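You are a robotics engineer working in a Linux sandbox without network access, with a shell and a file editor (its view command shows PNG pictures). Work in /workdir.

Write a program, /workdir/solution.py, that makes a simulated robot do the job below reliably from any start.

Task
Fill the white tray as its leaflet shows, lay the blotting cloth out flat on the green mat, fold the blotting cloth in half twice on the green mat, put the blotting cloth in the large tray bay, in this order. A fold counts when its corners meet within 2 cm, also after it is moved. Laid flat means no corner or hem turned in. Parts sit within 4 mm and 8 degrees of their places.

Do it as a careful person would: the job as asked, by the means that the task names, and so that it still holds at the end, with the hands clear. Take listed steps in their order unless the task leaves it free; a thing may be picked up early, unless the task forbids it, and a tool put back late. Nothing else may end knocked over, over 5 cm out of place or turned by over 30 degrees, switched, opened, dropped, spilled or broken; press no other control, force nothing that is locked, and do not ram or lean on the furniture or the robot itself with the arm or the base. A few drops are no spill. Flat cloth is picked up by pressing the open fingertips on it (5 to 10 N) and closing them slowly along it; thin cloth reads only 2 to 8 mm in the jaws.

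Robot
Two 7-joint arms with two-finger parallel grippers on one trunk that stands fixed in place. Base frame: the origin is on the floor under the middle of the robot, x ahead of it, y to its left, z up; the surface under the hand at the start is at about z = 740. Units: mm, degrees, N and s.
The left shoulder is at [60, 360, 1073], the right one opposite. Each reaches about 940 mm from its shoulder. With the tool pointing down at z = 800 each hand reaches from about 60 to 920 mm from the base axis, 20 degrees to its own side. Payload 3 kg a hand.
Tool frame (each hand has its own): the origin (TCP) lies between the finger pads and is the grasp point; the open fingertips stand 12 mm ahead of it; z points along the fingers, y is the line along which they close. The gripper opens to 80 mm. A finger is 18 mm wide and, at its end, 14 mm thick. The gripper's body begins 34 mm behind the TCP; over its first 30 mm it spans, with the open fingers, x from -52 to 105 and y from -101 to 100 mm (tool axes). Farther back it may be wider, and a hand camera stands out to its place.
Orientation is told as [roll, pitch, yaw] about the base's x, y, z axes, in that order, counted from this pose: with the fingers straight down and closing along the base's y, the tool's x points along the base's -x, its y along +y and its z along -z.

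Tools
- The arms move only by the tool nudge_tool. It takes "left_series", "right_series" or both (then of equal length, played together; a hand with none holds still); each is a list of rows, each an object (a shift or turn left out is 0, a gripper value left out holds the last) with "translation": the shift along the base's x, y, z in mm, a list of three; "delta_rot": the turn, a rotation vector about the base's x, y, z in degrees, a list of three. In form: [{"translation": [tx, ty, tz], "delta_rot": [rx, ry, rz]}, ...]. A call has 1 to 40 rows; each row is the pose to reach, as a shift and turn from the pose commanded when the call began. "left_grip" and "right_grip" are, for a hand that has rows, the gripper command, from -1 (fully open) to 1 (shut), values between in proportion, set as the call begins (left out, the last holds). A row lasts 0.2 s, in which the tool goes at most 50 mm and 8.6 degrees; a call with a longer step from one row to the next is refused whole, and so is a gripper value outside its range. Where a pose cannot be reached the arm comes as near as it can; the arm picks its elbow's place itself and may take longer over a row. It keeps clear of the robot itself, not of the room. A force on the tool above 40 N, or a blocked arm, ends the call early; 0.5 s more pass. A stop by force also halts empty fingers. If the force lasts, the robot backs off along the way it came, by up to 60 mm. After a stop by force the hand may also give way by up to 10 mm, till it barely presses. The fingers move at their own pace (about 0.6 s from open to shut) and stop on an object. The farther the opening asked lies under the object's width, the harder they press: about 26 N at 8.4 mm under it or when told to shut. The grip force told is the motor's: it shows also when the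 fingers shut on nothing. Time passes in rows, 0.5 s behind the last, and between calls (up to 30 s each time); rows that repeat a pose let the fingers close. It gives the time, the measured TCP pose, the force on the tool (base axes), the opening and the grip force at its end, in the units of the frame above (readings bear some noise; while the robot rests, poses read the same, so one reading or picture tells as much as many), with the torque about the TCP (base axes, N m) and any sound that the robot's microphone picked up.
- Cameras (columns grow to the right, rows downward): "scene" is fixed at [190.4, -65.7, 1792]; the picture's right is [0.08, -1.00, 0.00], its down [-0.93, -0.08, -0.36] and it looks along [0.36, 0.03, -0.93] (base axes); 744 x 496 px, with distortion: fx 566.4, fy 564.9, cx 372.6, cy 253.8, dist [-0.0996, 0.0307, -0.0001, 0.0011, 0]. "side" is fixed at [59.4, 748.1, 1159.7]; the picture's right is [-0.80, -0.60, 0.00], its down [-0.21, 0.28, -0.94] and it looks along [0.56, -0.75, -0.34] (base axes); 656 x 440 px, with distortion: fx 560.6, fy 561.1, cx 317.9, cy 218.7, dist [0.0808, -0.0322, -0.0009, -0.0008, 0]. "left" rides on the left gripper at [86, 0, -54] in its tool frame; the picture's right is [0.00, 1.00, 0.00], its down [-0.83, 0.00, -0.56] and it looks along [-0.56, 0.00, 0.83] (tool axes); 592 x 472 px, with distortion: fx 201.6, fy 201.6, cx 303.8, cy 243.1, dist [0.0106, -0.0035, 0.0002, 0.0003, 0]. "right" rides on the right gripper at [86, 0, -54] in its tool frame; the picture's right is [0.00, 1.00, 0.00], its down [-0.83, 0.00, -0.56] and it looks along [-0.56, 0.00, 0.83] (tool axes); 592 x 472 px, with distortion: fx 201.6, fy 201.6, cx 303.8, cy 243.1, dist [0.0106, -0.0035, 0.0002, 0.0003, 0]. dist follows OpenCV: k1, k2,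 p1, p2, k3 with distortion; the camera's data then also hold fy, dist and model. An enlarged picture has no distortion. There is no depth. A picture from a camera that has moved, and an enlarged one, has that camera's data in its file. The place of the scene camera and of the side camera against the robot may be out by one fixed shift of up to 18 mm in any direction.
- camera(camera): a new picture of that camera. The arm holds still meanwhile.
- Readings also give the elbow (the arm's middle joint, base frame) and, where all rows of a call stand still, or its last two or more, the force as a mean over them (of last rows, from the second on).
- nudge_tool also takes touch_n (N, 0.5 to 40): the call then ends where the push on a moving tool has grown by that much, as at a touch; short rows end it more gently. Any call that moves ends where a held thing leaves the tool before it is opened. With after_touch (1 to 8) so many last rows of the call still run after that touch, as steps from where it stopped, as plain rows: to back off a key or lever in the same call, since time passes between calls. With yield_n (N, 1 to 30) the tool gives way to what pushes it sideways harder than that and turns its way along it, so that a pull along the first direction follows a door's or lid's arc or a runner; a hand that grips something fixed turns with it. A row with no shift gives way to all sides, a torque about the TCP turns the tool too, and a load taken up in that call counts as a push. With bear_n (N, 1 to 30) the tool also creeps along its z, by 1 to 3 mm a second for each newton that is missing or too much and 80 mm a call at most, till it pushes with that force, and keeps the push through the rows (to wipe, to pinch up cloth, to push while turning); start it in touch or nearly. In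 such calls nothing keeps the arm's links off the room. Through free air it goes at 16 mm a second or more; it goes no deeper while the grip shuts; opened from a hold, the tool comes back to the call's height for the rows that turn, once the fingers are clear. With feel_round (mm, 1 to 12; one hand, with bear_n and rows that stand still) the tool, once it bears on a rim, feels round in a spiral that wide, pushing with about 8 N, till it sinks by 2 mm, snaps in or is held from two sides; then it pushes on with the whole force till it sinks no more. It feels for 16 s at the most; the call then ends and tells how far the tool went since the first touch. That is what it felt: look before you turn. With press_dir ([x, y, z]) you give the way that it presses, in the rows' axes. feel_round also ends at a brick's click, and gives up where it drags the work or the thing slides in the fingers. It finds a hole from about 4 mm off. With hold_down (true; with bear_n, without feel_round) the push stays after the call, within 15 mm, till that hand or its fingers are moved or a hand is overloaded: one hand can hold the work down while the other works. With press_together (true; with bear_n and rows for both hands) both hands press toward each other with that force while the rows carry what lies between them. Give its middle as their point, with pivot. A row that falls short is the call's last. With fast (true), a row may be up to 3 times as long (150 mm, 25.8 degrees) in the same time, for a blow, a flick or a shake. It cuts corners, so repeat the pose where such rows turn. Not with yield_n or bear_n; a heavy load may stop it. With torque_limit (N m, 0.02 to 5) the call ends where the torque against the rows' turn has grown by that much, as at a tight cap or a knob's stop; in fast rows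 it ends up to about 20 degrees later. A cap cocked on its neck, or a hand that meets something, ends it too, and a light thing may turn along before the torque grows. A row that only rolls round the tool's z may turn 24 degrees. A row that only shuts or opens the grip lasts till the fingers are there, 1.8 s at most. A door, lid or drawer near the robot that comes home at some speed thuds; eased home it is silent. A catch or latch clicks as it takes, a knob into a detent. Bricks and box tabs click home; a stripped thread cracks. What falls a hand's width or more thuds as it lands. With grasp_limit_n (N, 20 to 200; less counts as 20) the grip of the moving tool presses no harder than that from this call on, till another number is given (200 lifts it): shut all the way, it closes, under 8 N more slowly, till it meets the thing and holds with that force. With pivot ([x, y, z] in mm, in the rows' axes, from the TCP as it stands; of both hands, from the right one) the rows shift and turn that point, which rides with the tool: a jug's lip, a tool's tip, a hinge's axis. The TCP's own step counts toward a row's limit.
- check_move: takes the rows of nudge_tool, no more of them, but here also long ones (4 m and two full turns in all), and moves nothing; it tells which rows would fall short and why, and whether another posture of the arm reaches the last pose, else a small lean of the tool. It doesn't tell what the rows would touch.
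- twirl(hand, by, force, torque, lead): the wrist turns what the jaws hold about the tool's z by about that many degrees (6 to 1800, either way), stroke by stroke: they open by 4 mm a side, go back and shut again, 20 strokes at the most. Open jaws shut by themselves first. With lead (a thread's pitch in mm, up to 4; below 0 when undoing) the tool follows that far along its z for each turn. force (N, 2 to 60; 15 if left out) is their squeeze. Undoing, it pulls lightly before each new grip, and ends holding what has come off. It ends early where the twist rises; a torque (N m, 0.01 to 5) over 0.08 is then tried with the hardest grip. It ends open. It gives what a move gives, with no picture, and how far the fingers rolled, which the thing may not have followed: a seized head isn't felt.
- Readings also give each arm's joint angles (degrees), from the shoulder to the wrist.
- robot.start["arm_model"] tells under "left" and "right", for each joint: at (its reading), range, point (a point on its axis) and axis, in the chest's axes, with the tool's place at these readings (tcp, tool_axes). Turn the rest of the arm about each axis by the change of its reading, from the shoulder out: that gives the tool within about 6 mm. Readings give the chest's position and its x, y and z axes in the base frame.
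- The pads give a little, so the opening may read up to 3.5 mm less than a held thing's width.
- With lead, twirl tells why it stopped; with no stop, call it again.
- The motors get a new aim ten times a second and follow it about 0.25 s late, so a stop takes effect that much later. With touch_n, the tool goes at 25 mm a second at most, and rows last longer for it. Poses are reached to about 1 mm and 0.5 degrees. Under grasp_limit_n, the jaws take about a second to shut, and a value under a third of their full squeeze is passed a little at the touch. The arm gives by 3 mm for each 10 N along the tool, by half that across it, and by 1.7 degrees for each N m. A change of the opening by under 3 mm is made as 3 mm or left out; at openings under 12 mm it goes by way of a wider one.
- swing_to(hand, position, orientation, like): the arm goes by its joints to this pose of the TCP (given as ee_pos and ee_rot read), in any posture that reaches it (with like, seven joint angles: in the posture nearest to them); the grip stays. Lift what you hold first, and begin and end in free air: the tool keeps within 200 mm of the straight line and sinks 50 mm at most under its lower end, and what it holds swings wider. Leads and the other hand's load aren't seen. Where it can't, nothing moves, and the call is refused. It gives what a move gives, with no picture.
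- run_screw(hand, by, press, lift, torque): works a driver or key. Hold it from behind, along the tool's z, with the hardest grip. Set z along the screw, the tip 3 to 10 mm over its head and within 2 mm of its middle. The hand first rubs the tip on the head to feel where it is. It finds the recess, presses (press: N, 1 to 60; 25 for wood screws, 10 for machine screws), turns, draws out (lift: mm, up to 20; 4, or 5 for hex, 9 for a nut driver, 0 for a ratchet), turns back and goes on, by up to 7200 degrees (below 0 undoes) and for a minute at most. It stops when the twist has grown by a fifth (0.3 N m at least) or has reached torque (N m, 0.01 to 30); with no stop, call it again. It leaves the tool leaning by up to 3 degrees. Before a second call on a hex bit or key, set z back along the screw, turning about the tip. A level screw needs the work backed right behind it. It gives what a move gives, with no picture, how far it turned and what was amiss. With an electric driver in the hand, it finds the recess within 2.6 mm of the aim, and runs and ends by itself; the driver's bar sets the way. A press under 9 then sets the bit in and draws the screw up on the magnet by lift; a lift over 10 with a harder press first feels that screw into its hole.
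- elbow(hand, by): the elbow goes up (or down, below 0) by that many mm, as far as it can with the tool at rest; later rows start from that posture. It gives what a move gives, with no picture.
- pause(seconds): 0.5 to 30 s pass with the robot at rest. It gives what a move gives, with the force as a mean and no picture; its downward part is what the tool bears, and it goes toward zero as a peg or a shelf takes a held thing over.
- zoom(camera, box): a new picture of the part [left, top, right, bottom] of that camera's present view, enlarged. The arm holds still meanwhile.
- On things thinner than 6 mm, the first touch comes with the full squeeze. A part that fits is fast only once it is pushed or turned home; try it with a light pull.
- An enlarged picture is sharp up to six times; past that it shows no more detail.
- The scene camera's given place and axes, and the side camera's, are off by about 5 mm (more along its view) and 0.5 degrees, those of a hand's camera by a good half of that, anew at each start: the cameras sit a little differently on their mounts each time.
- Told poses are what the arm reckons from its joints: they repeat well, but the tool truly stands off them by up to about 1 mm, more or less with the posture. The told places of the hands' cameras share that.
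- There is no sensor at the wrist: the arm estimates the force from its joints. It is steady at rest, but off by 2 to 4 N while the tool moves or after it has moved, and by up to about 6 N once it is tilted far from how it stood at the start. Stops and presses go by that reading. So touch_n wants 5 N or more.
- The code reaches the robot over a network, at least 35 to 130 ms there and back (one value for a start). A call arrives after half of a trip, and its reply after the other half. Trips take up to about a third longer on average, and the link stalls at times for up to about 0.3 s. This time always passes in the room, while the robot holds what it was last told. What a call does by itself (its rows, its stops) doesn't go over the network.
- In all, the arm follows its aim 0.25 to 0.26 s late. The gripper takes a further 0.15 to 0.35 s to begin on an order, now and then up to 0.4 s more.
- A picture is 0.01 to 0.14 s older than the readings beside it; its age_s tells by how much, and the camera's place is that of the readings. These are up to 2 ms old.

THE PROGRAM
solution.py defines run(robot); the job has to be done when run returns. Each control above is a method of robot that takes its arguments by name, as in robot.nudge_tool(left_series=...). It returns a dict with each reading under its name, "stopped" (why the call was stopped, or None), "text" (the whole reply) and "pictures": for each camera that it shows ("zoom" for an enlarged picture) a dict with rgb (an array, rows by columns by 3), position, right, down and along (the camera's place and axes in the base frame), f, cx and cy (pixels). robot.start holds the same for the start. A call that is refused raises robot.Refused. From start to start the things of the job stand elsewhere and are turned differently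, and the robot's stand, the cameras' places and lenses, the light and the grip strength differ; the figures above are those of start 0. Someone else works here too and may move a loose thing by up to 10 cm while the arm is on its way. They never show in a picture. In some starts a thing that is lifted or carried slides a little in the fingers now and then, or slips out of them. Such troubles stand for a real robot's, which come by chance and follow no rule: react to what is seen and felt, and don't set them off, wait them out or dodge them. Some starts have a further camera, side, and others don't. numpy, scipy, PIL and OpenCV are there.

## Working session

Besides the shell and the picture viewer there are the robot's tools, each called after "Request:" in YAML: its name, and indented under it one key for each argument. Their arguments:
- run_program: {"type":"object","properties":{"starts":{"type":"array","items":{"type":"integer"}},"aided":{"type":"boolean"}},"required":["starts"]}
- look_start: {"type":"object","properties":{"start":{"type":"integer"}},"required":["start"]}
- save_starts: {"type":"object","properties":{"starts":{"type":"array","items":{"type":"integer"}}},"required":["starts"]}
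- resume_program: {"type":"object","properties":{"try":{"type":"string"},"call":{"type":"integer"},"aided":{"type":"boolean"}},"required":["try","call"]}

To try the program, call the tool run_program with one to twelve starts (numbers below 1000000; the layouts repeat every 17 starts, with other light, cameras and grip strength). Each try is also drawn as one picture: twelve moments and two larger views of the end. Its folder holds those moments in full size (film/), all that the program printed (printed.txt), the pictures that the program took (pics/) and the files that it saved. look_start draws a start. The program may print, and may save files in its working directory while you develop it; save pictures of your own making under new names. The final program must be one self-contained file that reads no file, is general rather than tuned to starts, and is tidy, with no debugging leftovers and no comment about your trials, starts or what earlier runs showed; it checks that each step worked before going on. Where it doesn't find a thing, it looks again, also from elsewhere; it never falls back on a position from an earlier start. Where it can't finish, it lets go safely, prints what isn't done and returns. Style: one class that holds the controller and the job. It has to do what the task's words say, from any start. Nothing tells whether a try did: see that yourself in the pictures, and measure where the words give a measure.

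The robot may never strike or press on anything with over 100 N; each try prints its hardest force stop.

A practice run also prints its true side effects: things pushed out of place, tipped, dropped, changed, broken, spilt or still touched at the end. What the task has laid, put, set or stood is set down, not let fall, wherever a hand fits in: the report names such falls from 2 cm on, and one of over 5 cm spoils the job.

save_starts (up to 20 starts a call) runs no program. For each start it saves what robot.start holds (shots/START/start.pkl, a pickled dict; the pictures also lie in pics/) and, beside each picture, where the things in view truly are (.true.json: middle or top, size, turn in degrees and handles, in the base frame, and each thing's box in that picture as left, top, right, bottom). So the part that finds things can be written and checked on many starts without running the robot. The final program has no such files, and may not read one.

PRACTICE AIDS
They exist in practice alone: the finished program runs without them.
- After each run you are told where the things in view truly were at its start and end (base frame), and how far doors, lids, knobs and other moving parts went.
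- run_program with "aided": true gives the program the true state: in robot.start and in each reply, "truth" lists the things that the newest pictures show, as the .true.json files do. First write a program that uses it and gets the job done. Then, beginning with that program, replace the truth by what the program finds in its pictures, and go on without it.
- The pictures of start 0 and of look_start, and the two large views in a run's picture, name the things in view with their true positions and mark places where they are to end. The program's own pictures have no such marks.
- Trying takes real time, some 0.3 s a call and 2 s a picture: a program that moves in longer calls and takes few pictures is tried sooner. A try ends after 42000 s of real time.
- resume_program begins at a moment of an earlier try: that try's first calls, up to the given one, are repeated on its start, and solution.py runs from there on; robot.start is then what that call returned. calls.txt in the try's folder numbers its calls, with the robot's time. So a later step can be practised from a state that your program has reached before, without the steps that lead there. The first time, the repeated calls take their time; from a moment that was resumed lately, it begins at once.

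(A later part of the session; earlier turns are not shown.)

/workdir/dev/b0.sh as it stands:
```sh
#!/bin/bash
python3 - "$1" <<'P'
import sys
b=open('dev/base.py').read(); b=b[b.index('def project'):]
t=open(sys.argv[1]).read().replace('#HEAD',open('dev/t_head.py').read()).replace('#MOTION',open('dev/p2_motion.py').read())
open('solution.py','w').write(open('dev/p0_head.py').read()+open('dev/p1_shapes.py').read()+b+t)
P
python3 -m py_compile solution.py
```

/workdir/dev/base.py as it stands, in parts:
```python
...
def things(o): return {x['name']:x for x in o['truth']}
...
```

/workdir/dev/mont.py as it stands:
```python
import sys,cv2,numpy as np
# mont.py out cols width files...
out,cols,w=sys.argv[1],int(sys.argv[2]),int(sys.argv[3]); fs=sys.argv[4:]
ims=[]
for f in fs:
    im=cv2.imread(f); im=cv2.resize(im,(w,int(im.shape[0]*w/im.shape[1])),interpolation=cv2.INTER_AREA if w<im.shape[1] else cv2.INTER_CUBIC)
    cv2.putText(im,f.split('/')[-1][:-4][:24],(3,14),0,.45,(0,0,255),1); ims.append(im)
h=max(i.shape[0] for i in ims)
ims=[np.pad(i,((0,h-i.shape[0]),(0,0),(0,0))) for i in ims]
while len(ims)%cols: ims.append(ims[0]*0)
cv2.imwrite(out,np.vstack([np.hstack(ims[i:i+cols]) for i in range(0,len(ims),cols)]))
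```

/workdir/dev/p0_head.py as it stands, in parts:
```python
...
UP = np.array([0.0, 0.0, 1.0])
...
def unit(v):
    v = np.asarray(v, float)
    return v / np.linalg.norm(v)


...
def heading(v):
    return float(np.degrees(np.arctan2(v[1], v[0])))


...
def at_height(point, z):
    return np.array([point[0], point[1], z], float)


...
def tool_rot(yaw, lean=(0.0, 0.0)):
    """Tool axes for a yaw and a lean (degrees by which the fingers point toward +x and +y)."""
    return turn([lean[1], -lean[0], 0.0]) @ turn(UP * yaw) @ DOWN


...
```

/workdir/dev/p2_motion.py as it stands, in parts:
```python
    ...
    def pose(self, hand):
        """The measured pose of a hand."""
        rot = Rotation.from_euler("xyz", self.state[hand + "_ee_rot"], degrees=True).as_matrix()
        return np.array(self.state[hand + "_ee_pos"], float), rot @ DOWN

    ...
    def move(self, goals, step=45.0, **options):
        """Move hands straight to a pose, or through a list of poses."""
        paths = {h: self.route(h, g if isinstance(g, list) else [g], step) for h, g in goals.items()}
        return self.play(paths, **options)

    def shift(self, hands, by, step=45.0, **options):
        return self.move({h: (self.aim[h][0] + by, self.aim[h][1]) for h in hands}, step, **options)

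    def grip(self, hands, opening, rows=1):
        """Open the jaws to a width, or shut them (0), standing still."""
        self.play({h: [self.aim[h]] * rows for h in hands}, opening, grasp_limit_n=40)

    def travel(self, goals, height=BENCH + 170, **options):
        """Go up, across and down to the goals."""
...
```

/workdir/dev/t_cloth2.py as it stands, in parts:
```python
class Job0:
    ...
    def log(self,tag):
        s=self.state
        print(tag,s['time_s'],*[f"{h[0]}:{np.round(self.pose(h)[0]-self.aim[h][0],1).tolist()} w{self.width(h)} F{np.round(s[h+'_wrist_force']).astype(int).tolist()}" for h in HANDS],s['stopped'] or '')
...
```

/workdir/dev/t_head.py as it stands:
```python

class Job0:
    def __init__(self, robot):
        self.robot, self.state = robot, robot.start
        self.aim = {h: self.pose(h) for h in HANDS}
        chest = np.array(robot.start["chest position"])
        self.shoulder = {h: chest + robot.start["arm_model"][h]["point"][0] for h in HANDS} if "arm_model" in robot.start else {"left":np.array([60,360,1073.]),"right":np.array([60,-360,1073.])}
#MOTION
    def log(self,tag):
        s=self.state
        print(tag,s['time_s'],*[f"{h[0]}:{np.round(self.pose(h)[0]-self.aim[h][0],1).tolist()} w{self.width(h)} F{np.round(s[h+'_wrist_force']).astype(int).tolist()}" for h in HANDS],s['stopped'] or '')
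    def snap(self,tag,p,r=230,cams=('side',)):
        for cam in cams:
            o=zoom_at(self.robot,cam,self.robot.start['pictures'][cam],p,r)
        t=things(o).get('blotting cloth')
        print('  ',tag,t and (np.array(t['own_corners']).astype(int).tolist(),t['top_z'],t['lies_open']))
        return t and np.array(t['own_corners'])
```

Request:
run_program:
  starts: [0,1,2,3,4,5,6,7,8,9,10,16]
  aided: true

```text
start 0: the program ran to its end; ended at 33 s after 16 calls; force stops 0; side effects: bu cloth is still touched; picture: runs/010_start0/film.png
truly, at the start (base frame, mm): build-up tray middle [523.0, 42.0, 752.0], turned 110.0 degrees; welled mixing plate middle [729.0, 245.0, 747.0], turned 1.0 degrees; rinsing cup middle [709.0, 353.0, 765.0], turned -118.0 degrees; build-up brush middle [740.0, 14.0, 763.0], turned -89.0 degrees; blotting cloth middle [522.0, 296.0, 742.0], its own corners [[376.0, 333.0, 741.0], [398.0, 206.0, 741.0], [655.0, 198.0, 741.0], [606.0, 227.0, 752.0]], 59% lying open; green mat top [555.0, -255.0, 740.0], turned -90.0 degrees; large tray bay top [472.0, 24.0, 744.0], turned 110.0 degrees; premolar section middle [800.0, -103.0, 762.0], turned -90.0 degrees; premolar die middle [800.0, -144.0, 760.0], turned -90.0 degrees; wooden brush rest middle [739.0, 27.0, 752.0], turned -89.0 degrees; incisor section middle [801.0, -186.0, 763.0], turned -90.0 degrees; molar die middle [800.0, -228.0, 760.0], turned -90.0 degrees; double molar section middle [845.0, -102.0, 762.0], turned -90.0 degrees; canine die middle [845.0, -144.0, 760.0], turned -90.0 degrees; single molar section middle [845.0, -186.0, 762.0], turned -90.0 degrees
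truly, at the end (base frame, mm): build-up tray middle [522.0, 19.0, 752.0], turned 110.0 degrees; welled mixing plate middle [729.0, 245.0, 747.0], turned 1.0 degrees; rinsing cup middle [709.0, 353.0, 765.0], turned -118.0 degrees; build-up brush middle [740.0, 14.0, 763.0], turned -89.0 degrees; blotting cloth middle [521.0, 295.0, 742.0], its own corners [[374.0, 329.0, 741.0], [398.0, 204.0, 740.0], [655.0, 198.0, 741.0], [606.0, 227.0, 752.0]], 60% lying open; green mat top [555.0, -255.0, 740.0], turned -90.0 degrees; large tray bay top [471.0, 0.0, 744.0], turned 110.0 degrees; wooden brush rest middle [739.0, 27.0, 752.0], turned -89.0 degrees
variant (0, 14, 16, 'out', 4)
room (-25, 0) 323
slid 14.9 l:[-0.6, 0.2, -0.2] w80.2 F[1, -2, -1] r:[-0.2, -0.4, 0.2] w3.8 F[1, 1, 1] 
tray err [-1.  2.  0.] 0.0
shut [0.0]
   miss ([[374, 329, 741], [398, 204, 740], [655, 198, 741], [606, 227, 752]], 757.0, 0.6)

start 1: the program ran to its end; ended at 29 s after 16 calls; force stops 0; side effects: bu cloth is still touched; picture: runs/010_start1/film.png
truly, at the start (base frame, mm): build-up tray middle [572.0, -49.0, 752.0], turned -157.0 degrees; welled mixing plate middle [748.0, 207.0, 747.0], turned -87.0 degrees; rinsing cup middle [746.0, 304.0, 765.0], turned 85.0 degrees; build-up brush middle [816.0, 158.0, 744.0], turned 83.0 degrees; blotting cloth middle [567.0, 256.0, 742.0], its own corners [[418.0, 282.0, 741.0], [450.0, 156.0, 741.0], [707.0, 168.0, 741.0], [656.0, 193.0, 752.0]], 60% lying open; green mat top [605.0, -305.0, 740.0], turned -90.0 degrees; large tray bay top [593.0, -99.0, 744.0], turned -157.0 degrees; premolar section middle [850.0, -153.0, 762.0], turned -90.0 degrees; premolar die middle [850.0, -194.0, 760.0], turned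 -90.0 degrees; incisor section middle [851.0, -236.0, 763.0], turned -90.0 degrees; molar die middle [850.0, -278.0, 760.0], turned -90.0 degrees; double molar section middle [895.0, -152.0, 762.0], turned -90.0 degrees; canine die middle [895.0, -194.0, 760.0], turned -90.0 degrees; single molar section middle [895.0, -236.0, 762.0], turned -90.0 degrees; wooden brush rest middle [781.0, 74.0, 752.0], turned -101.0 degrees; die rack middle [895.0, -215.0, 753.0], turned -90.0 degrees
truly, at the end (base frame, mm): build-up tray middle [573.0, -29.0, 752.0], turned -172.0 degrees; welled mixing plate middle [748.0, 207.0, 747.0], turned -87.0 degrees; rinsing cup middle [746.0, 304.0, 765.0], turned 85.0 degrees; build-up brush middle [816.0, 158.0, 744.0], turned 83.0 degrees; blotting cloth middle [566.0, 254.0, 742.0], its own corners [[417.0, 276.0, 741.0], [450.0, 155.0, 740.0], [707.0, 168.0, 741.0], [656.0, 193.0, 752.0]], 60% lying open; green mat top [605.0, -305.0, 740.0], turned -90.0 degrees; large tray bay top [581.0, -82.0, 744.0], turned -172.0 degrees; wooden brush rest middle [781.0, 74.0, 752.0], turned -101.0 degrees
variant (0, 18, 20, 'out', 4)
room (20, -15) 308
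slid 12.7 l:[-0.5, 0.4, -0.2] w4.0 F[0, 0, 2] r:[0.0, 0.2, 0.3] w80.0 F[-1, 0, 0] 
tray err [1. 0. 0.] -0.0
shut [0.0]
   miss ([[417, 276, 741], [450, 155, 740], [707, 168, 741], [656, 193, 752]], 757.0, 0.6)

start 2: the program ran to its end; ended at 27 s after 16 calls; force stops 0; side effects: bu cloth is still touched; picture: runs/010_start2/film.png
truly, at the start (base frame, mm): build-up tray middle [582.0, -47.0, 752.0], turned 15.0 degrees; welled mixing plate middle [757.0, 234.0, 747.0], turned -91.0 degrees; rinsing cup middle [817.0, 324.0, 765.0], turned -179.0 degrees; build-up brush middle [823.0, 192.0, 744.0], turned -97.0 degrees; blotting cloth middle [572.0, 246.0, 742.0], its own corners [[426.0, 283.0, 741.0], [448.0, 156.0, 741.0], [705.0, 148.0, 741.0], [656.0, 177.0, 752.0]], 59% lying open; green mat top [605.0, -305.0, 740.0], turned -90.0 degrees; large tray bay top [568.0, 5.0, 744.0], turned 15.0 degrees; incisor section middle [851.0, -236.0, 763.0], turned -90.0 degrees; premolar die middle [850.0, -194.0, 760.0], turned -90.0 degrees; molar die middle [850.0, -278.0, 760.0], turned -90.0 degrees; premolar section middle [850.0, -153.0, 762.0], turned -90.0 degrees; single molar section middle [895.0, -236.0, 762.0], turned -90.0 degrees; canine die middle [895.0, -194.0, 760.0], turned -90.0 degrees; canine section middle [895.0, -278.0, 763.0], turned -90.0 degrees; double molar section middle [895.0, -152.0, 762.0], turned -90.0 degrees; die rack middle [895.0, -215.0, 753.0], turned -90.0 degrees
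truly, at the end (base frame, mm): build-up tray middle [581.0, -38.0, 752.0], turned 5.0 degrees; welled mixing plate middle [757.0, 234.0, 747.0], turned -91.0 degrees; rinsing cup middle [817.0, 324.0, 765.0], turned -179.0 degrees; build-up brush middle [823.0, 192.0, 744.0], turned -97.0 degrees; blotting cloth middle [571.0, 244.0, 742.0], its own corners [[423.0, 274.0, 741.0], [448.0, 156.0, 740.0], [705.0, 148.0, 741.0], [656.0, 177.0, 752.0]], 60% lying open; green mat top [605.0, -305.0, 740.0], turned -90.0 degrees; large tray bay top [577.0, 16.0, 744.0], turned 5.0 degrees; wooden brush rest middle [795.0, 27.0, 752.0], turned -90.0 degrees
variant (0, 22, 24, 'sweep', 4)
room (10, -10) 305
slid 11.8 l:[-0.1, -0.0, -0.3] w4.0 F[3, 0, 0] r:[0.1, -0.1, -0.1] w80.1 F[0, -2, 0] 
tray err [-1. -1.  0.] -0.0
shut [0.0]
   miss ([[423, 274, 741], [448, 156, 740], [705, 148, 741], [656, 177, 752]], 757.0, 0.6)

start 3: the program ran to its end; ended at 29 s after 16 calls; force stops 0; side effects: bu cloth is still touched; picture: runs/010_start3/film.png
truly, at the start (base frame, mm): build-up tray middle [418.0, -139.0, 752.0], turned 174.0 degrees; welled mixing plate middle [666.0, 179.0, 747.0], turned 90.0 degrees; rinsing cup middle [685.0, 291.0, 765.0], turned 95.0 degrees; build-up brush middle [669.0, 133.0, 759.0], turned 117.0 degrees; blotting cloth middle [404.0, 193.0, 743.0], its own corners [[260.0, 232.0, 741.0], [279.0, 105.0, 741.0], [535.0, 93.0, 741.0], [487.0, 123.0, 752.0]], 59% lying open; green mat top [455.0, -355.0, 740.0], turned -90.0 degrees; large tray bay top [413.0, -193.0, 744.0], turned 174.0 degrees; wooden brush rest middle [645.0, -23.0, 752.0], turned -90.0 degrees; premolar section middle [700.0, -203.0, 762.0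], turned -90.0 degrees; premolar die middle [700.0, -244.0, 760.0], turned -90.0 degrees; incisor section middle [701.0, -286.0, 763.0], turned -90.0 degrees; molar die middle [700.0, -328.0, 760.0], turned -90.0 degrees; double molar section middle [745.0, -202.0, 762.0], turned -90.0 degrees; canine die middle [745.0, -244.0, 760.0], turned -90.0 degrees; single molar section middle [745.0, -286.0, 762.0], turned -90.0 degrees; build-up tray leaflet middle [865.0, 75.0, 873.0], turned -96.0 degrees
truly, at the end (base frame, mm): build-up tray middle [418.0, -98.0, 752.0], turned 179.0 degrees; welled mixing plate middle [666.0, 179.0, 747.0], turned 90.0 degrees; rinsing cup middle [685.0, 291.0, 765.0], turned 95.0 degrees; build-up brush middle [669.0, 133.0, 759.0], turned 117.0 degrees; blotting cloth middle [404.0, 192.0, 743.0], its own corners [[259.0, 229.0, 741.0], [280.0, 104.0, 740.0], [535.0, 93.0, 741.0], [487.0, 123.0, 752.0]], 59% lying open; green mat top [455.0, -355.0, 740.0], turned -90.0 degrees; large tray bay top [417.0, -152.0, 744.0], turned 179.0 degrees; wooden brush rest middle [645.0, -23.0, 752.0], turned -90.0 degrees; ball nut middle [535.0, -593.0, 752.0], turned -90.0 degrees; ball nut middle [535.0, -727.0, 752.0], turned -90.0 degrees; joint cover middle [602.0, -593.0, 747.0], turned -90.0 degrees; joint cover middle [602.0, -727.0, 747.0], turned -90.0 degrees
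variant (0, 10, 14, 'out', 4)
room (40, 5) 299
slid 13.6 l:[-0.2, 0.2, -0.2] w3.8 F[0, -2, 0] r:[-0.1, 0.0, 0.2] w80.0 F[1, 1, 1] 
tray err [0. 1. 0.] 0.0
shut [0.0]
   miss ([[259, 229, 741], [280, 104, 740], [535, 93, 741], [487, 123, 752]], 758.0, 0.59)

start 4: the program ran to its end; ended at 12 s after 8 calls; force stops 0; side effects: bu cloth is still touched; picture: runs/010_start4/film.png
truly, at the start (base frame, mm): build-up tray middle [592.0, 47.0, 752.0], turned -88.0 degrees; welled mixing plate middle [740.0, 251.0, 747.0], turned -92.0 degrees; rinsing cup middle [810.0, 332.0, 765.0], turned -3.0 degrees; build-up brush middle [838.0, 33.0, 763.0], turned -80.0 degrees; blotting cloth middle [566.0, 302.0, 742.0], its own corners [[417.0, 328.0, 741.0], [449.0, 201.0, 741.0], [706.0, 215.0, 741.0], [655.0, 240.0, 752.0]], 59% lying open; green mat top [605.0, -255.0, 740.0], turned -90.0 degrees; large tray bay top [646.0, 49.0, 744.0], turned -88.0 degrees; incisor section middle [851.0, -186.0, 763.0], turned -90.0 degrees; molar die middle [850.0, -228.0, 760.0], turned -90.0 degrees; premolar die middle [850.0, -144.0, 760.0], turned -90.0 degrees; premolar section middle [850.0, -103.0, 762.0], turned -90.0 degrees; single molar section middle [895.0, -186.0, 762.0], turned -90.0 degrees; canine section middle [895.0, -228.0, 763.0], turned -90.0 degrees; canine die middle [895.0, -144.0, 760.0], turned -90.0 degrees; die rack middle [895.0, -165.0, 753.0], turned -90.0 degrees; double molar section middle [895.0, -102.0, 762.0], turned -90.0 degrees
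truly, at the end (base frame, mm): build-up tray middle [592.0, 47.0, 752.0], turned -88.0 degrees; welled mixing plate middle [740.0, 251.0, 747.0], turned -92.0 degrees; rinsing cup middle [810.0, 332.0, 765.0], turned -3.0 degrees; build-up brush middle [838.0, 33.0, 763.0], turned -80.0 degrees; blotting cloth middle [564.0, 298.0, 742.0], its own corners [[413.0, 315.0, 741.0], [450.0, 208.0, 740.0], [706.0, 215.0, 741.0], [655.0, 239.0, 752.0]], 59% lying open; green mat top [605.0, -255.0, 740.0], turned -90.0 degrees; large tray bay top [646.0, 49.0, 744.0], turned -88.0 degrees; wooden brush rest middle [836.0, 45.0, 752.0], turned -80.0 degrees
variant (0, 26, 22, 'sweep', 4)
room (0, 0) 395
shut [0.0]
   miss ([[413, 315, 741], [450, 208, 740], [706, 215, 741], [655, 239, 752]], 756.0, 0.59)

start 5: the program ran to its end; ended at 25 s after 8 calls; force stops 0; side effects: bu cloth is still touched; picture: runs/010_start5/film.png
truly, at the start (base frame, mm): build-up tray middle [523.0, -11.0, 752.0], turned 85.0 degrees; welled mixing plate middle [746.0, 240.0, 747.0], turned -90.0 degrees; rinsing cup middle [715.0, 365.0, 765.0], turned -61.0 degrees; build-up brush middle [758.0, 158.0, 753.0], turned -81.0 degrees; blotting cloth middle [522.0, 296.0, 742.0], its own corners [[376.0, 333.0, 741.0], [398.0, 206.0, 741.0], [655.0, 198.0, 741.0], [606.0, 227.0, 752.0]], 59% lying open; green mat top [555.0, -255.0, 740.0], turned -90.0 degrees; large tray bay top [470.0, -6.0, 744.0], turned 85.0 degrees; premolar section middle [800.0, -103.0, 762.0], turned -90.0 degrees; premolar die middle [800.0, -144.0, 760.0], turned -90.0 degrees; build-up tray leaflet middle [894.0, 176.0, 873.0], turned -88.0 degrees; wooden brush rest middle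 [745.0, 77.0, 752.0], turned -90.0 degrees; incisor section middle [801.0, -186.0, 763.0], turned -90.0 degrees; molar die middle [800.0, -228.0, 760.0], turned -90.0 degrees; double molar section middle [845.0, -102.0, 762.0], turned -90.0 degrees; canine die middle [845.0, -144.0, 760.0], turned -90.0 degrees; single molar section middle [845.0, -186.0, 762.0], turned -90.0 degrees
truly, at the end (base frame, mm): build-up tray middle [523.0, -11.0, 752.0], turned 85.0 degrees; welled mixing plate middle [746.0, 240.0, 747.0], turned -90.0 degrees; rinsing cup middle [715.0, 365.0, 765.0], turned -61.0 degrees; build-up brush middle [758.0, 158.0, 753.0], turned -81.0 degrees; blotting cloth middle [522.0, 296.0, 742.0], its own corners [[375.0, 331.0, 741.0], [399.0, 207.0, 740.0], [655.0, 198.0, 741.0], [606.0, 227.0, 752.0]], 59% lying open; green mat top [555.0, -255.0, 740.0], turned -90.0 degrees; large tray bay top [470.0, -6.0, 744.0], turned 85.0 degrees; wooden brush rest middle [745.0, 77.0, 752.0], turned -90.0 degrees; build-up tray leaflet middle [894.0, 176.0, 873.0], turned -88.0 degrees; premolar section middle [800.0, -103.0, 762.0], turned -90.0 degrees; double molar section middle [845.0, -102.0, 762.0], turned -90.0 degrees; premolar die middle [800.0, -144.0, 760.0], turned -90.0 degrees; canine die middle [845.0, -144.0, 760.0], turned -90.0 degrees; incisor section middle [801.0, -186.0, 763.0], turned -90.0 degrees; die rack middle [845.0, -165.0, 753.0], turned -90.0 degrees
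variant (0, 20, 14, 'sweep', 4)
room (0, 0) 329
shut [1.0]
clear 40 lean [16. -0.]
SHORT right [643.  212.  836.6] [643.41028299 211.36706623 752.3       ] .0 mm and 0.0 degrees)
right joints allow a turn about the tool's z of: [0.0, -100.0]
chest position: [-0.3, -0.0, 1073.0]
chest axes: [[1.0, 0.0, 0.0002], [0.0, 1.0, 0.0001], [-0.0002, -0.0001, 1.0]]

start 6: the program ran to its end; ended at 19 s after 8 calls; force stops 0; side effects: none; picture: runs/010_start6/film.png
truly, at the start (base frame, mm): build-up tray middle [590.0, 57.0, 752.0], turned -89.0 degrees; welled mixing plate middle [766.0, 308.0, 747.0], turned 26.0 degrees; rinsing cup middle [797.0, 404.0, 765.0], turned 142.0 degrees; build-up brush middle [841.0, 77.0, 744.0], turned 104.0 degrees; blotting cloth middle [576.0, 355.0, 743.0], its own corners [[433.0, 399.0, 741.0], [448.0, 271.0, 741.0], [704.0, 251.0, 741.0], [657.0, 282.0, 752.0]], 60% lying open; green mat top [605.0, -205.0, 740.0], turned -90.0 degrees; large tray bay top [644.0, 58.0, 744.0], turned -89.0 degrees; incisor section middle [851.0, -136.0, 763.0], turned -90.0 degrees; molar die middle [850.0, -178.0, 760.0], turned -90.0 degrees; premolar die middle [850.0, -94.0, 760.0], turned -90.0 degrees; premolar section middle [850.0, -52.0, 762.0], turned -90.0 degrees; single molar section middle [895.0, -136.0, 762.0], turned -90.0 degrees; canine section middle [895.0, -178.0, 763.0], turned -90.0 degrees; canine die middle [895.0, -94.0, 760.0], turned -90.0 degrees; die rack middle [895.0, -115.0, 753.0], turned -90.0 degrees; double molar section middle [895.0, -52.0, 762.0], turned -90.0 degrees
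truly, at the end (base frame, mm): build-up tray middle [590.0, 57.0, 752.0], turned -89.0 degrees; welled mixing plate middle [766.0, 308.0, 747.0], turned 26.0 degrees; rinsing cup middle [797.0, 404.0, 765.0], turned 142.0 degrees; build-up brush middle [841.0, 77.0, 744.0], turned 104.0 degrees; blotting cloth middle [574.0, 353.0, 742.0], its own corners [[428.0, 395.0, 741.0], [446.0, 268.0, 741.0], [705.0, 251.0, 741.0], [657.0, 282.0, 753.0]], 61% lying open; green mat top [605.0, -205.0, 740.0], turned -90.0 degrees; large tray bay top [644.0, 58.0, 744.0], turned -89.0 degrees; wooden brush rest middle [797.0, 80.0, 752.0], turned -76.0 degrees
variant (45, 24, 20, 'out', 4)
room (0, 0) 357
shut [1.1]
STOP 18.6 l:[0.0, 0.0, 0.0] w0.7 F[0, -3, 1] r:[0.6, 0.3, 0.3] w80.1 F[0, -1, 1] stopped in row 3 (left hand): the held thing left the tool; the commanded pose is now the measured one

start 7: the program ran to its end; ended at 28 s after 16 calls; force stops 0; side effects: bu cloth is still touched; picture: runs/010_start7/film.png
truly, at the start (base frame, mm): build-up tray middle [591.0, -134.0, 752.0], turned -156.0 degrees; welled mixing plate middle [820.0, 153.0, 747.0], turned 34.0 degrees; rinsing cup middle [709.0, 309.0, 765.0], turned 28.0 degrees; build-up brush middle [838.0, -40.0, 763.0], turned -116.0 degrees; blotting cloth middle [555.0, 192.0, 743.0], its own corners [[409.0, 230.0, 741.0], [431.0, 101.0, 741.0], [688.0, 95.0, 741.0], [638.0, 123.0, 753.0]], 59% lying open; green mat top [605.0, -355.0, 740.0], turned -90.0 degrees; large tray bay top [614.0, -183.0, 744.0], turned -156.0 degrees; premolar die middle [850.0, -244.0, 760.0], turned -90.0 degrees; premolar section middle [850.0, -203.0, 762.0], turned -90.0 degrees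; incisor section middle [851.0, -286.0, 763.0], turned -90.0 degrees; molar die middle [850.0, -328.0, 760.0], turned -90.0 degrees; canine die middle [895.0, -244.0, 760.0], turned -90.0 degrees; double molar section middle [895.0, -202.0, 762.0], turned -90.0 degrees; single molar section middle [895.0, -286.0, 762.0], turned -90.0 degrees; die rack middle [895.0, -265.0, 753.0], turned -90.0 degrees; canine section middle [895.0, -328.0, 763.0], turned -90.0 degrees
truly, at the end (base frame, mm): build-up tray middle [590.0, -100.0, 752.0], turned -176.0 degrees; welled mixing plate middle [820.0, 153.0, 747.0], turned 34.0 degrees; rinsing cup middle [709.0, 309.0, 765.0], turned 28.0 degrees; build-up brush middle [838.0, -40.0, 763.0], turned -116.0 degrees; blotting cloth middle [554.0, 190.0, 742.0], its own corners [[406.0, 220.0, 741.0], [433.0, 98.0, 740.0], [688.0, 95.0, 741.0], [639.0, 123.0, 753.0]], 59% lying open; green mat top [605.0, -355.0, 740.0], turned -90.0 degrees; large tray bay top [594.0, -154.0, 744.0], turned -176.0 degrees; wooden brush rest middle [844.0, -29.0, 752.0], turned -116.0 degrees
variant (0, 18, 30, 'sweep', 4)
room (35, -20) 294
slid 13.2 l:[-0.3, -0.0, -0.4] w4.0 F[1, -3, 0] r:[0.0, 0.7, -0.2] w79.9 F[0, 1, -1] 
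tray err [-1. -1.  0.] 0.0
shut [0.0]
   miss ([[406, 220, 741], [433, 98, 740], [688, 95, 741], [639, 123, 753]], 757.0, 0.59)

start 8: the program ran to its end; ended at 16 s after 8 calls; force stops 0; side effects: bu cloth is still touched; picture: runs/010_start8/film.png
truly, at the start (base frame, mm): build-up tray middle [520.0, 41.0, 752.0], turned -91.0 degrees; welled mixing plate middle [721.0, 221.0, 747.0], turned -92.0 degrees; rinsing cup middle [765.0, 334.0, 765.0], turned -135.0 degrees; build-up brush middle [799.0, 104.0, 760.0], turned -86.0 degrees; blotting cloth middle [500.0, 298.0, 742.0], its own corners [[354.0, 331.0, 741.0], [378.0, 204.0, 741.0], [635.0, 204.0, 741.0], [586.0, 232.0, 752.0]], 60% lying open; green mat top [555.0, -255.0, 740.0], turned -90.0 degrees; large tray bay top [574.0, 40.0, 744.0], turned -91.0 degrees; incisor section middle [801.0, -186.0, 763.0], turned -90.0 degrees; premolar die middle [800.0, -144.0, 760.0], turned -90.0 degrees; molar die middle [800.0, -228.0, 760.0], turned -90.0 degrees; premolar section middle [800.0, -103.0, 762.0], turned -90.0 degrees; single molar section middle [845.0, -186.0, 762.0], turned -90.0 degrees; canine die middle [845.0, -144.0, 760.0], turned -90.0 degrees; canine section middle [845.0, -228.0, 763.0], turned -90.0 degrees; double molar section middle [845.0, -102.0, 762.0], turned -90.0 degrees; die rack middle [845.0, -165.0, 753.0], turned -90.0 degrees
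truly, at the end (base frame, mm): build-up tray middle [520.0, 41.0, 752.0], turned -91.0 degrees; welled mixing plate middle [721.0, 221.0, 747.0], turned -92.0 degrees; rinsing cup middle [765.0, 334.0, 765.0], turned -135.0 degrees; build-up brush middle [799.0, 104.0, 760.0], turned -86.0 degrees; blotting cloth middle [500.0, 298.0, 742.0], its own corners [[353.0, 331.0, 741.0], [378.0, 205.0, 740.0], [635.0, 204.0, 741.0], [586.0, 232.0, 752.0]], 60% lying open; green mat top [555.0, -255.0, 740.0], turned -90.0 degrees; large tray bay top [574.0, 40.0, 744.0], turned -91.0 degrees; wooden brush rest middle [801.0, 37.0, 752.0], turned -90.0 degrees
variant (0, 18, 20, 'sweep', 4)
room (0, 0) 391
shut [0.0]
   miss ([[353, 331, 741], [378, 205, 740], [635, 204, 741], [586, 232, 752]], 757.0, 0.6)

start 9: the program ran to its end; ended at 42 s after 21 calls; force stops 0; side effects: bu cloth is still touched; picture: runs/010_start9/film.png
truly, at the start (base frame, mm): build-up tray middle [577.0, -73.0, 752.0], turned -14.0 degrees; welled mixing plate middle [812.0, 237.0, 747.0], turned -107.0 degrees; rinsing cup middle [778.0, 344.0, 765.0], turned -141.0 degrees; build-up brush middle [847.0, 148.0, 744.0], turned 91.0 degrees; blotting cloth middle [562.0, 254.0, 742.0], its own corners [[421.0, 309.0, 741.0], [428.0, 179.0, 741.0], [682.0, 142.0, 741.0], [638.0, 176.0, 752.0]], 59% lying open; green mat top [605.0, -305.0, 740.0], turned -90.0 degrees; large tray bay top [591.0, -20.0, 744.0], turned -14.0 degrees; premolar section middle [850.0, -153.0, 762.0], turned -90.0 degrees; premolar die middle [850.0, -194.0, 760.0], turned -90.0 degrees; incisor section middle [851.0, -236.0, 763.0], turned -90.0 degrees; molar die middle [850.0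, -278.0, 760.0], turned -90.0 degrees; wooden brush rest middle [795.0, 27.0, 752.0], turned -90.0 degrees; double molar section middle [895.0, -152.0, 762.0], turned -90.0 degrees; canine die middle [895.0, -194.0, 760.0], turned -90.0 degrees; single molar section middle [895.0, -236.0, 762.0], turned -90.0 degrees; die rack middle [895.0, -215.0, 753.0], turned -90.0 degrees
truly, at the end (base frame, mm): build-up tray middle [577.0, -34.0, 752.0], turned -9.0 degrees; welled mixing plate middle [812.0, 237.0, 747.0], turned -107.0 degrees; rinsing cup middle [778.0, 344.0, 765.0], turned -141.0 degrees; build-up brush middle [847.0, 148.0, 744.0], turned 91.0 degrees; blotting cloth middle [560.0, 248.0, 742.0], its own corners [[416.0, 303.0, 741.0], [438.0, 181.0, 750.0], [677.0, 152.0, 740.0], [638.0, 166.0, 746.0]], 60% lying open; green mat top [605.0, -305.0, 740.0], turned -90.0 degrees; large tray bay top [585.0, 20.0, 744.0], turned -9.0 degrees; wooden brush rest middle [795.0, 27.0, 752.0], turned -90.0 degrees; build-up tray leaflet middle [988.0, 137.0, 873.0], turned -94.0 degrees; premolar section middle [850.0, -153.0, 762.0], turned -90.0 degrees; double molar section middle [895.0, -152.0, 762.0], turned -90.0 degrees; premolar die middle [850.0, -194.0, 760.0], turned -90.0 degrees; canine die middle [895.0, -194.0, 760.0], turned -90.0 degrees; incisor section middle [851.0, -236.0, 763.0], turned -90.0 degrees; die rack middle [895.0, -215.0, 753.0], turned -90.0 degrees; single molar section middle [895.0, -236.0, 762.0], turned -90.0 degrees
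variant (45, 20, 22, 'out', 4)
room (40, 5) 303
slid 14.8 l:[-0.3, -0.5, -0.3] w80.0 F[0, 0, 0] r:[0.1, 0.4, 0.0] w3.8 F[3, -2, 1] 
tray err [ 0. -1.  0.] -0.0
shut [1.6]
clear 17 lean [3. 2.]
shut [0.0]
   miss ([[416, 303, 741], [438, 181, 750], [677, 152, 740], [638, 166, 746]], 756.0, 0.6)

start 10: the program ran to its end; ended at 12 s after 8 calls; force stops 0; side effects: bu cloth is still touched; picture: runs/010_start10/film.png
truly, at the start (base frame, mm): build-up tray middle [529.0, -44.0, 752.0], turned 89.0 degrees; welled mixing plate middle [750.0, 101.0, 747.0], turned -105.0 degrees; rinsing cup middle [703.0, 217.0, 765.0], turned 73.0 degrees; build-up brush middle [779.0, 215.0, 744.0], turned 101.0 degrees; blotting cloth middle [522.0, 196.0, 742.0], its own corners [[376.0, 233.0, 741.0], [398.0, 106.0, 741.0], [655.0, 98.0, 741.0], [606.0, 127.0, 752.0]], 59% lying open; green mat top [555.0, -355.0, 740.0], turned -90.0 degrees; large tray bay top [475.0, -43.0, 744.0], turned 89.0 degrees; premolar section middle [800.0, -203.0, 762.0], turned -90.0 degrees; premolar die middle [800.0, -244.0, 760.0], turned -90.0 degrees; wooden brush rest middle [745.0, -23.0, 752.0], turned -90.0 degrees; incisor section middle [801.0, -286.0, 763.0], turned -90.0 degrees; molar die middle [800.0, -328.0, 760.0], turned -90.0 degrees
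truly, at the end (base frame, mm): build-up tray middle [529.0, -44.0, 752.0], turned 89.0 degrees; welled mixing plate middle [750.0, 101.0, 747.0], turned -105.0 degrees; rinsing cup middle [703.0, 217.0, 765.0], turned 73.0 degrees; build-up brush middle [779.0, 215.0, 744.0], turned 101.0 degrees; blotting cloth middle [520.0, 192.0, 742.0], its own corners [[371.0, 220.0, 741.0], [398.0, 109.0, 740.0], [656.0, 99.0, 741.0], [607.0, 127.0, 753.0]], 59% lying open; green mat top [555.0, -355.0, 740.0], turned -90.0 degrees; large tray bay top [475.0, -43.0, 744.0], turned 89.0 degrees; wooden brush rest middle [745.0, -23.0, 752.0], turned -90.0 degrees
variant (0, 22, 24, 'sweep', 8)
room (0, 0) 406
shut [0.0]
   miss ([[371, 220, 741], [398, 109, 740], [656, 99, 741], [607, 127, 753]], 756.0, 0.6)

start 16: the program ran to its end; ended at 69 s after 27 calls; force stops 0; side effects: bu cloth is still touched; picture: runs/010_start16/film.png
truly, at the start (base frame, mm): build-up tray middle [527.0, 12.0, 752.0], turned 91.0 degrees; welled mixing plate middle [750.0, 255.0, 747.0], turned 7.0 degrees; rinsing cup middle [780.0, 422.0, 765.0], turned 87.0 degrees; build-up brush middle [783.0, 64.0, 744.0], turned 66.0 degrees; blotting cloth middle [536.0, 361.0, 742.0], its own corners [[390.0, 400.0, 741.0], [411.0, 271.0, 741.0], [668.0, 263.0, 741.0], [619.0, 292.0, 752.0]], 60% lying open; green mat top [555.0, -205.0, 740.0], turned -90.0 degrees; large tray bay top [473.0, 11.0, 744.0], turned 91.0 degrees; premolar section middle [800.0, -52.0, 762.0], turned -90.0 degrees; premolar die middle [800.0, -94.0, 760.0], turned -90.0 degrees; incisor section middle [801.0, -136.0, 763.0], turned -90.0 degrees; molar die middle [800.0, -178.0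, 760.0], turned -90.0 degrees; double molar section middle [845.0, -52.0, 762.0], turned -90.0 degrees; canine die middle [845.0, -94.0, 760.0], turned -90.0 degrees; single molar section middle [845.0, -136.0, 762.0], turned -90.0 degrees; wooden brush rest middle [764.0, 129.0, 752.0], turned -97.0 degrees; die rack middle [845.0, -115.0, 753.0], turned -90.0 degrees
truly, at the end (base frame, mm): build-up tray middle [527.0, 12.0, 752.0], turned 91.0 degrees; welled mixing plate middle [750.0, 255.0, 747.0], turned 7.0 degrees; rinsing cup middle [780.0, 422.0, 765.0], turned 87.0 degrees; build-up brush middle [783.0, 64.0, 744.0], turned 66.0 degrees; blotting cloth middle [541.0, -145.0, 756.0], its own corners [[586.0, -184.0, 742.0], [380.0, -133.0, 741.0], [585.0, -228.0, 741.0], [594.0, -27.0, 754.0]], 33% lying open; green mat top [555.0, -205.0, 740.0], turned -90.0 degrees; large tray bay top [473.0, 11.0, 744.0], turned 91.0 degrees; molar die middle [800.0, -178.0, 760.0], turned -90.0 degrees; incisor section middle [801.0, -136.0, 763.0], turned -90.0 degrees; ball nut middle [635.0, -443.0, 752.0], turned -90.0 degrees; premolar die middle [800.0, -94.0, 760.0], turned -90.0 degrees; joint cover middle [702.0, -443.0, 747.0], turned -90.0 degrees; canine section middle [845.0, -178.0, 763.0], turned -90.0 degrees; premolar section middle [800.0, -52.0, 762.0], turned -90.0 degrees; single molar section middle [845.0, -136.0, 762.0], turned -90.0 degrees; numbered cast base middle [840.0, -310.0, 757.0], turned -90.0 degrees
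variant (45, 32, 24, 'sweep', 4)
room (0, 0) 312
shut [2.0]
   drawn 65 ([[339, 400, 741], [357, 283, 742], [615, 237, 741], [560, 263, 745]], 757.0, 0.61)
clear 40 lean [10.  7.]
shut [1.0]
   lifted ([[417, 340, 846], [369, 286, 1065], [420, 348, 850], [296, 262, 722]], 1080.0, 0.17)
   flat ([[586, -184, 742], [379, -133, 741], [585, -228, 741], [594, -27, 754]], 782.0, 0.33)
wanted 380.0 -118
SHORT left [390.3 -79.2 919.6] [ 397.76473272 -126.08011518  752.3       ] ght_elbow: [275.0, -256.1, 1296.0]
left joints allow a turn about the tool's z of: [0.0, 0.0]
chest position: [-0.1, 0.2, 1073.0]
chest axes: [[1.0, -0.0001, 0.0], [0.0001, 1.0, 0.0], [0.0, 0.0, 1.0]]
```

```bash
cd /workdir
cat > dev/t_pinch.py <<'E'
#HEAD
    def run(self):
        T=things(self.robot.start); C=np.array(T['blotting cloth']['own_corners'],float); h='left'
        t=unit(at_height(C[2]-C[1],0)); n=np.cross(UP,t); y=heading(t)
        for al,e,w in ((12,30,24),(70,44,36),(130,24,40)):
            p=C[1]+al*t+(e-w/2)*n; r=tool_rot(y); z=753.3
            self.travel({h:(at_height(p,z+10),r)},height=800,opening=w)
            self.move({h:(at_height(p,z-2.3),r)},step=4); self.move({h:(at_height(p,self.pose(h)[0][2]-3),r)},step=4); self.log('pressed')
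            box=[244,285,364,375]
            self.robot.zoom(camera=h,box=box)
            for k in (w*2/3+1,13,0):
                self.grip([h],k,3); self.log('w%d'%k); self.robot.zoom(camera=h,box=box)
            self.shift([h],UP*25,8); self.log('up'); self.robot.zoom(camera=h,box=box)
            self.shift([h],-UP*20,8); self.grip([h],w,4); self.robot.zoom(camera=h,box=box); self.shift([h],UP*30,15)
def run(robot): Job0(robot).run()
E
bash dev/b0.sh dev/t_pinch.py; python3 dev/mont.py /tmp/a.png 4 380 $(for s in 1 4 10 7; do ls runs/010_start$s/pics/*zoom.png | tail -1; done) $(ls runs/010_start16/pics/*zoom.png | head -4)
```

```text
(no output)
```

Request:
run_program:
  starts: [16]
  aided: true

```text
start 16: the program ran to its end; ended at 52 s after 48 calls; force stops 0; side effects: none; picture: runs/011_start16/film.png
truly, at the start (base frame, mm): build-up tray middle [527.0, 12.0, 752.0], turned 91.0 degrees; welled mixing plate middle [750.0, 255.0, 747.0], turned 7.0 degrees; rinsing cup middle [780.0, 422.0, 765.0], turned 87.0 degrees; build-up brush middle [783.0, 64.0, 744.0], turned 66.0 degrees; blotting cloth middle [536.0, 361.0, 742.0], its own corners [[390.0, 400.0, 741.0], [411.0, 271.0, 741.0], [668.0, 263.0, 741.0], [619.0, 292.0, 752.0]], 60% lying open; green mat top [555.0, -205.0, 740.0], turned -90.0 degrees; large tray bay top [473.0, 11.0, 744.0], turned 91.0 degrees; premolar section middle [800.0, -52.0, 762.0], turned -90.0 degrees; premolar die middle [800.0, -94.0, 760.0], turned -90.0 degrees; incisor section middle [801.0, -136.0, 763.0], turned -90.0 degrees; molar die middle [800.0, -178.0, 760.0], turned -90.0 degrees; double molar section middle [845.0, -52.0, 762.0], turned -90.0 degrees; canine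 die middle [845.0, -94.0, 760.0], turned -90.0 degrees; single molar section middle [845.0, -136.0, 762.0], turned -90.0 degrees; wooden brush rest middle [764.0, 129.0, 752.0], turned -97.0 degrees; die rack middle [845.0, -115.0, 753.0], turned -90.0 degrees
truly, at the end (base frame, mm): build-up tray middle [527.0, 12.0, 752.0], turned 91.0 degrees; welled mixing plate middle [750.0, 255.0, 747.0], turned 7.0 degrees; rinsing cup middle [780.0, 422.0, 765.0], turned 87.0 degrees; build-up brush middle [783.0, 64.0, 744.0], turned 66.0 degrees; blotting cloth middle [535.0, 339.0, 742.0], its own corners [[385.0, 365.0, 741.0], [417.0, 239.0, 741.0], [683.0, 255.0, 741.0], [627.0, 274.0, 745.0]], 60% lying open; green mat top [555.0, -205.0, 740.0], turned -90.0 degrees; large tray bay top [473.0, 11.0, 744.0], turned 91.0 degrees; wooden brush rest middle [764.0, 129.0, 752.0], turned -97.0 degrees; build-up tray leaflet middle [928.0, 222.0, 873.0], turned -88.0 degrees; premolar section middle [800.0, -52.0, 762.0], turned -90.0 degrees; premolar die middle [800.0, -94.0, 760.0], turned -90.0 degrees; incisor section middle [801.0, -136.0, 763.0], turned -90.0 degrees; molar die middle [800.0, -178.0, 760.0], turned -90.0 degrees; double molar section middle [845.0, -52.0, 762.0], turned -90.0 degrees; canine die middle [845.0, -94.0, 760.0], turned -90.0 degrees; single molar section middle [845.0, -136.0, 762.0], turned -90.0 degrees
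pressed 4.3 l:[-0.2, 0.6, 2.9] w23.8 F[0, 1, 1] r:[-0.1, -0.1, 0.1] w79.9 F[1, -1, 0] 
w17 6.0 l:[0.2, -0.3, 2.6] w17.0 F[-4, 1, 25] r:[-0.2, -0.1, 0.1] w79.9 F[0, -1, 0] 
w13 7.8 l:[0.0, -0.0, 2.6] w11.6 F[0, 1, 4] r:[-0.1, -0.1, 0.1] w79.9 F[0, -1, 0] 
w0 9.6 l:[0.0, -0.3, 2.7] w0.0 F[1, 0, 4] r:[-0.1, -0.1, 0.1] w79.9 F[0, -1, 0] 
up 11.2 l:[-0.3, -0.2, -0.7] w0.0 F[0, 1, 0] r:[0.2, 0.0, 0.0] w79.9 F[0, 0, 0] 
pressed 19.4 l:[0.2, -0.1, 3.0] w35.7 F[-1, 1, 9] r:[-0.1, -0.1, 0.1] w79.9 F[1, 0, 0] 
w25 21.4 l:[0.7, -0.7, 3.0] w23.5 F[-3, 0, 14] r:[-0.1, 0.0, 0.1] w79.9 F[1, 0, 0] 
w13 23.7 l:[0.7, -0.7, 3.0] w10.2 F[0, -1, 6] r:[-0.1, 0.0, 0.1] w79.9 F[1, 0, 0] 
w0 25.8 l:[1.1, -0.4, 3.0] w2.0 F[-3, 0, 12] r:[-0.1, -0.1, 0.1] w79.9 F[1, 0, 0] 
up 27.4 l:[-0.1, 0.2, -0.4] w2.0 F[0, 0, -1] r:[0.2, 0.1, -0.1] w79.9 F[1, 0, 0] 
pressed 35.5 l:[0.4, 0.0, 3.0] w39.8 F[0, 0, 7] r:[-0.1, -0.1, 0.1] w79.9 F[1, 0, 1] 
w27 38.2 l:[0.9, 0.1, 3.0] w25.5 F[2, 0, 7] r:[-0.1, 0.0, 0.1] w79.9 F[1, 0, 2] 
w13 40.2 l:[0.7, -0.4, 3.0] w13.3 F[0, 0, 7] r:[-0.1, 0.0, 0.1] w79.9 F[1, 0, 2] 
w0 46.3 l:[0.8, -0.6, 3.1] w4.4 F[0, 0, 6] r:[-0.1, -0.1, 0.1] w79.9 F[1, 0, 1] 
up 47.9 l:[-0.5, 0.0, -0.2] w2.0 F[0, 1, -1] r:[0.1, 0.0, 0.0] w79.9 F[1, 0, 2]
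```

View /tmp/a.png

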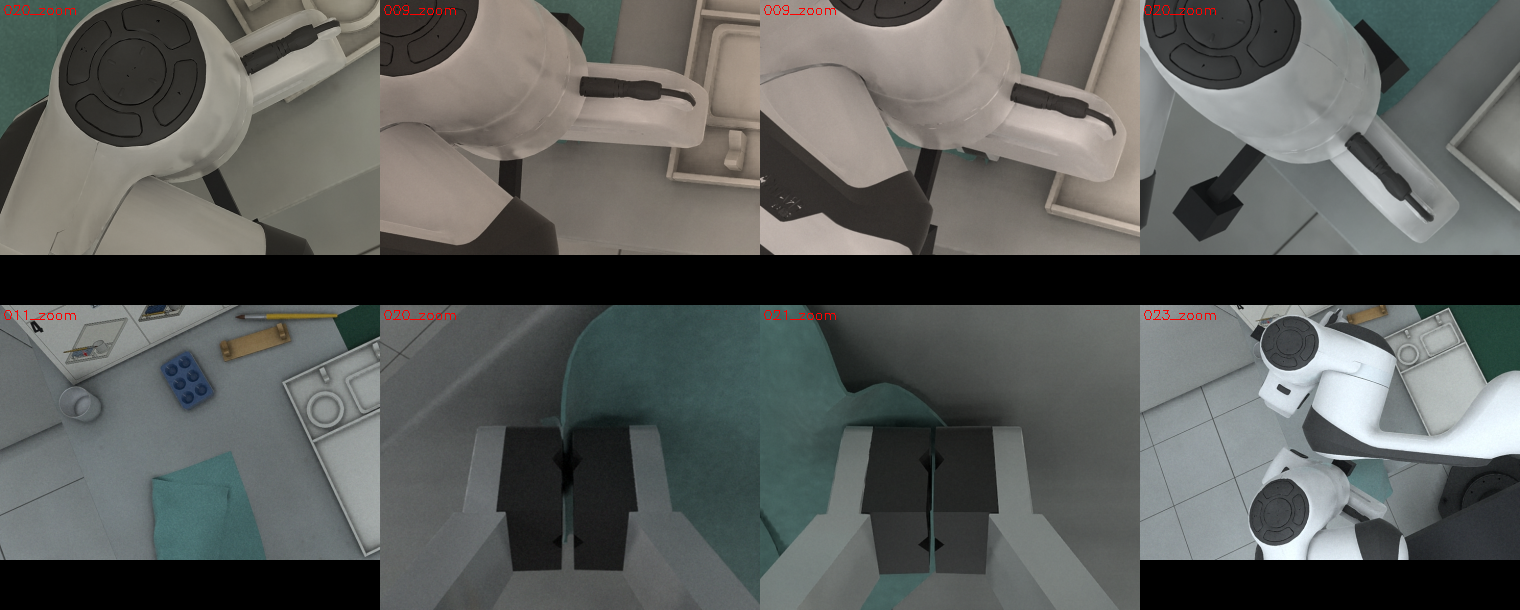

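```bash
cd /workdir && python3 dev/mont.py /tmp/a.png 6 270 runs/011_start16/pics/*zoom.png; cat runs/011_start16/calls.txt | cut -c1-150 | head -20
```

```text
1 2.0 s nudge_tool
2 3.5 s nudge_tool
3 4.3 s nudge_tool
4 4.4 s zoom
5 6.0 s nudge_tool
6 6.2 s zoom
7 7.8 s nudge_tool
8 8.0 s zoom
9 9.6 s nudge_tool
10 9.7 s zoom
11 11.2 s nudge_tool
12 11.3 s zoom
13 12.6 s nudge_tool
14 14.4 s nudge_tool
15 14.5 s zoom
16 15.6 s nudge_tool
17 17.1 s nudge_tool
18 18.6 s nudge_tool
19 19.4 s nudge_tool
20 19.6 s zoom
```

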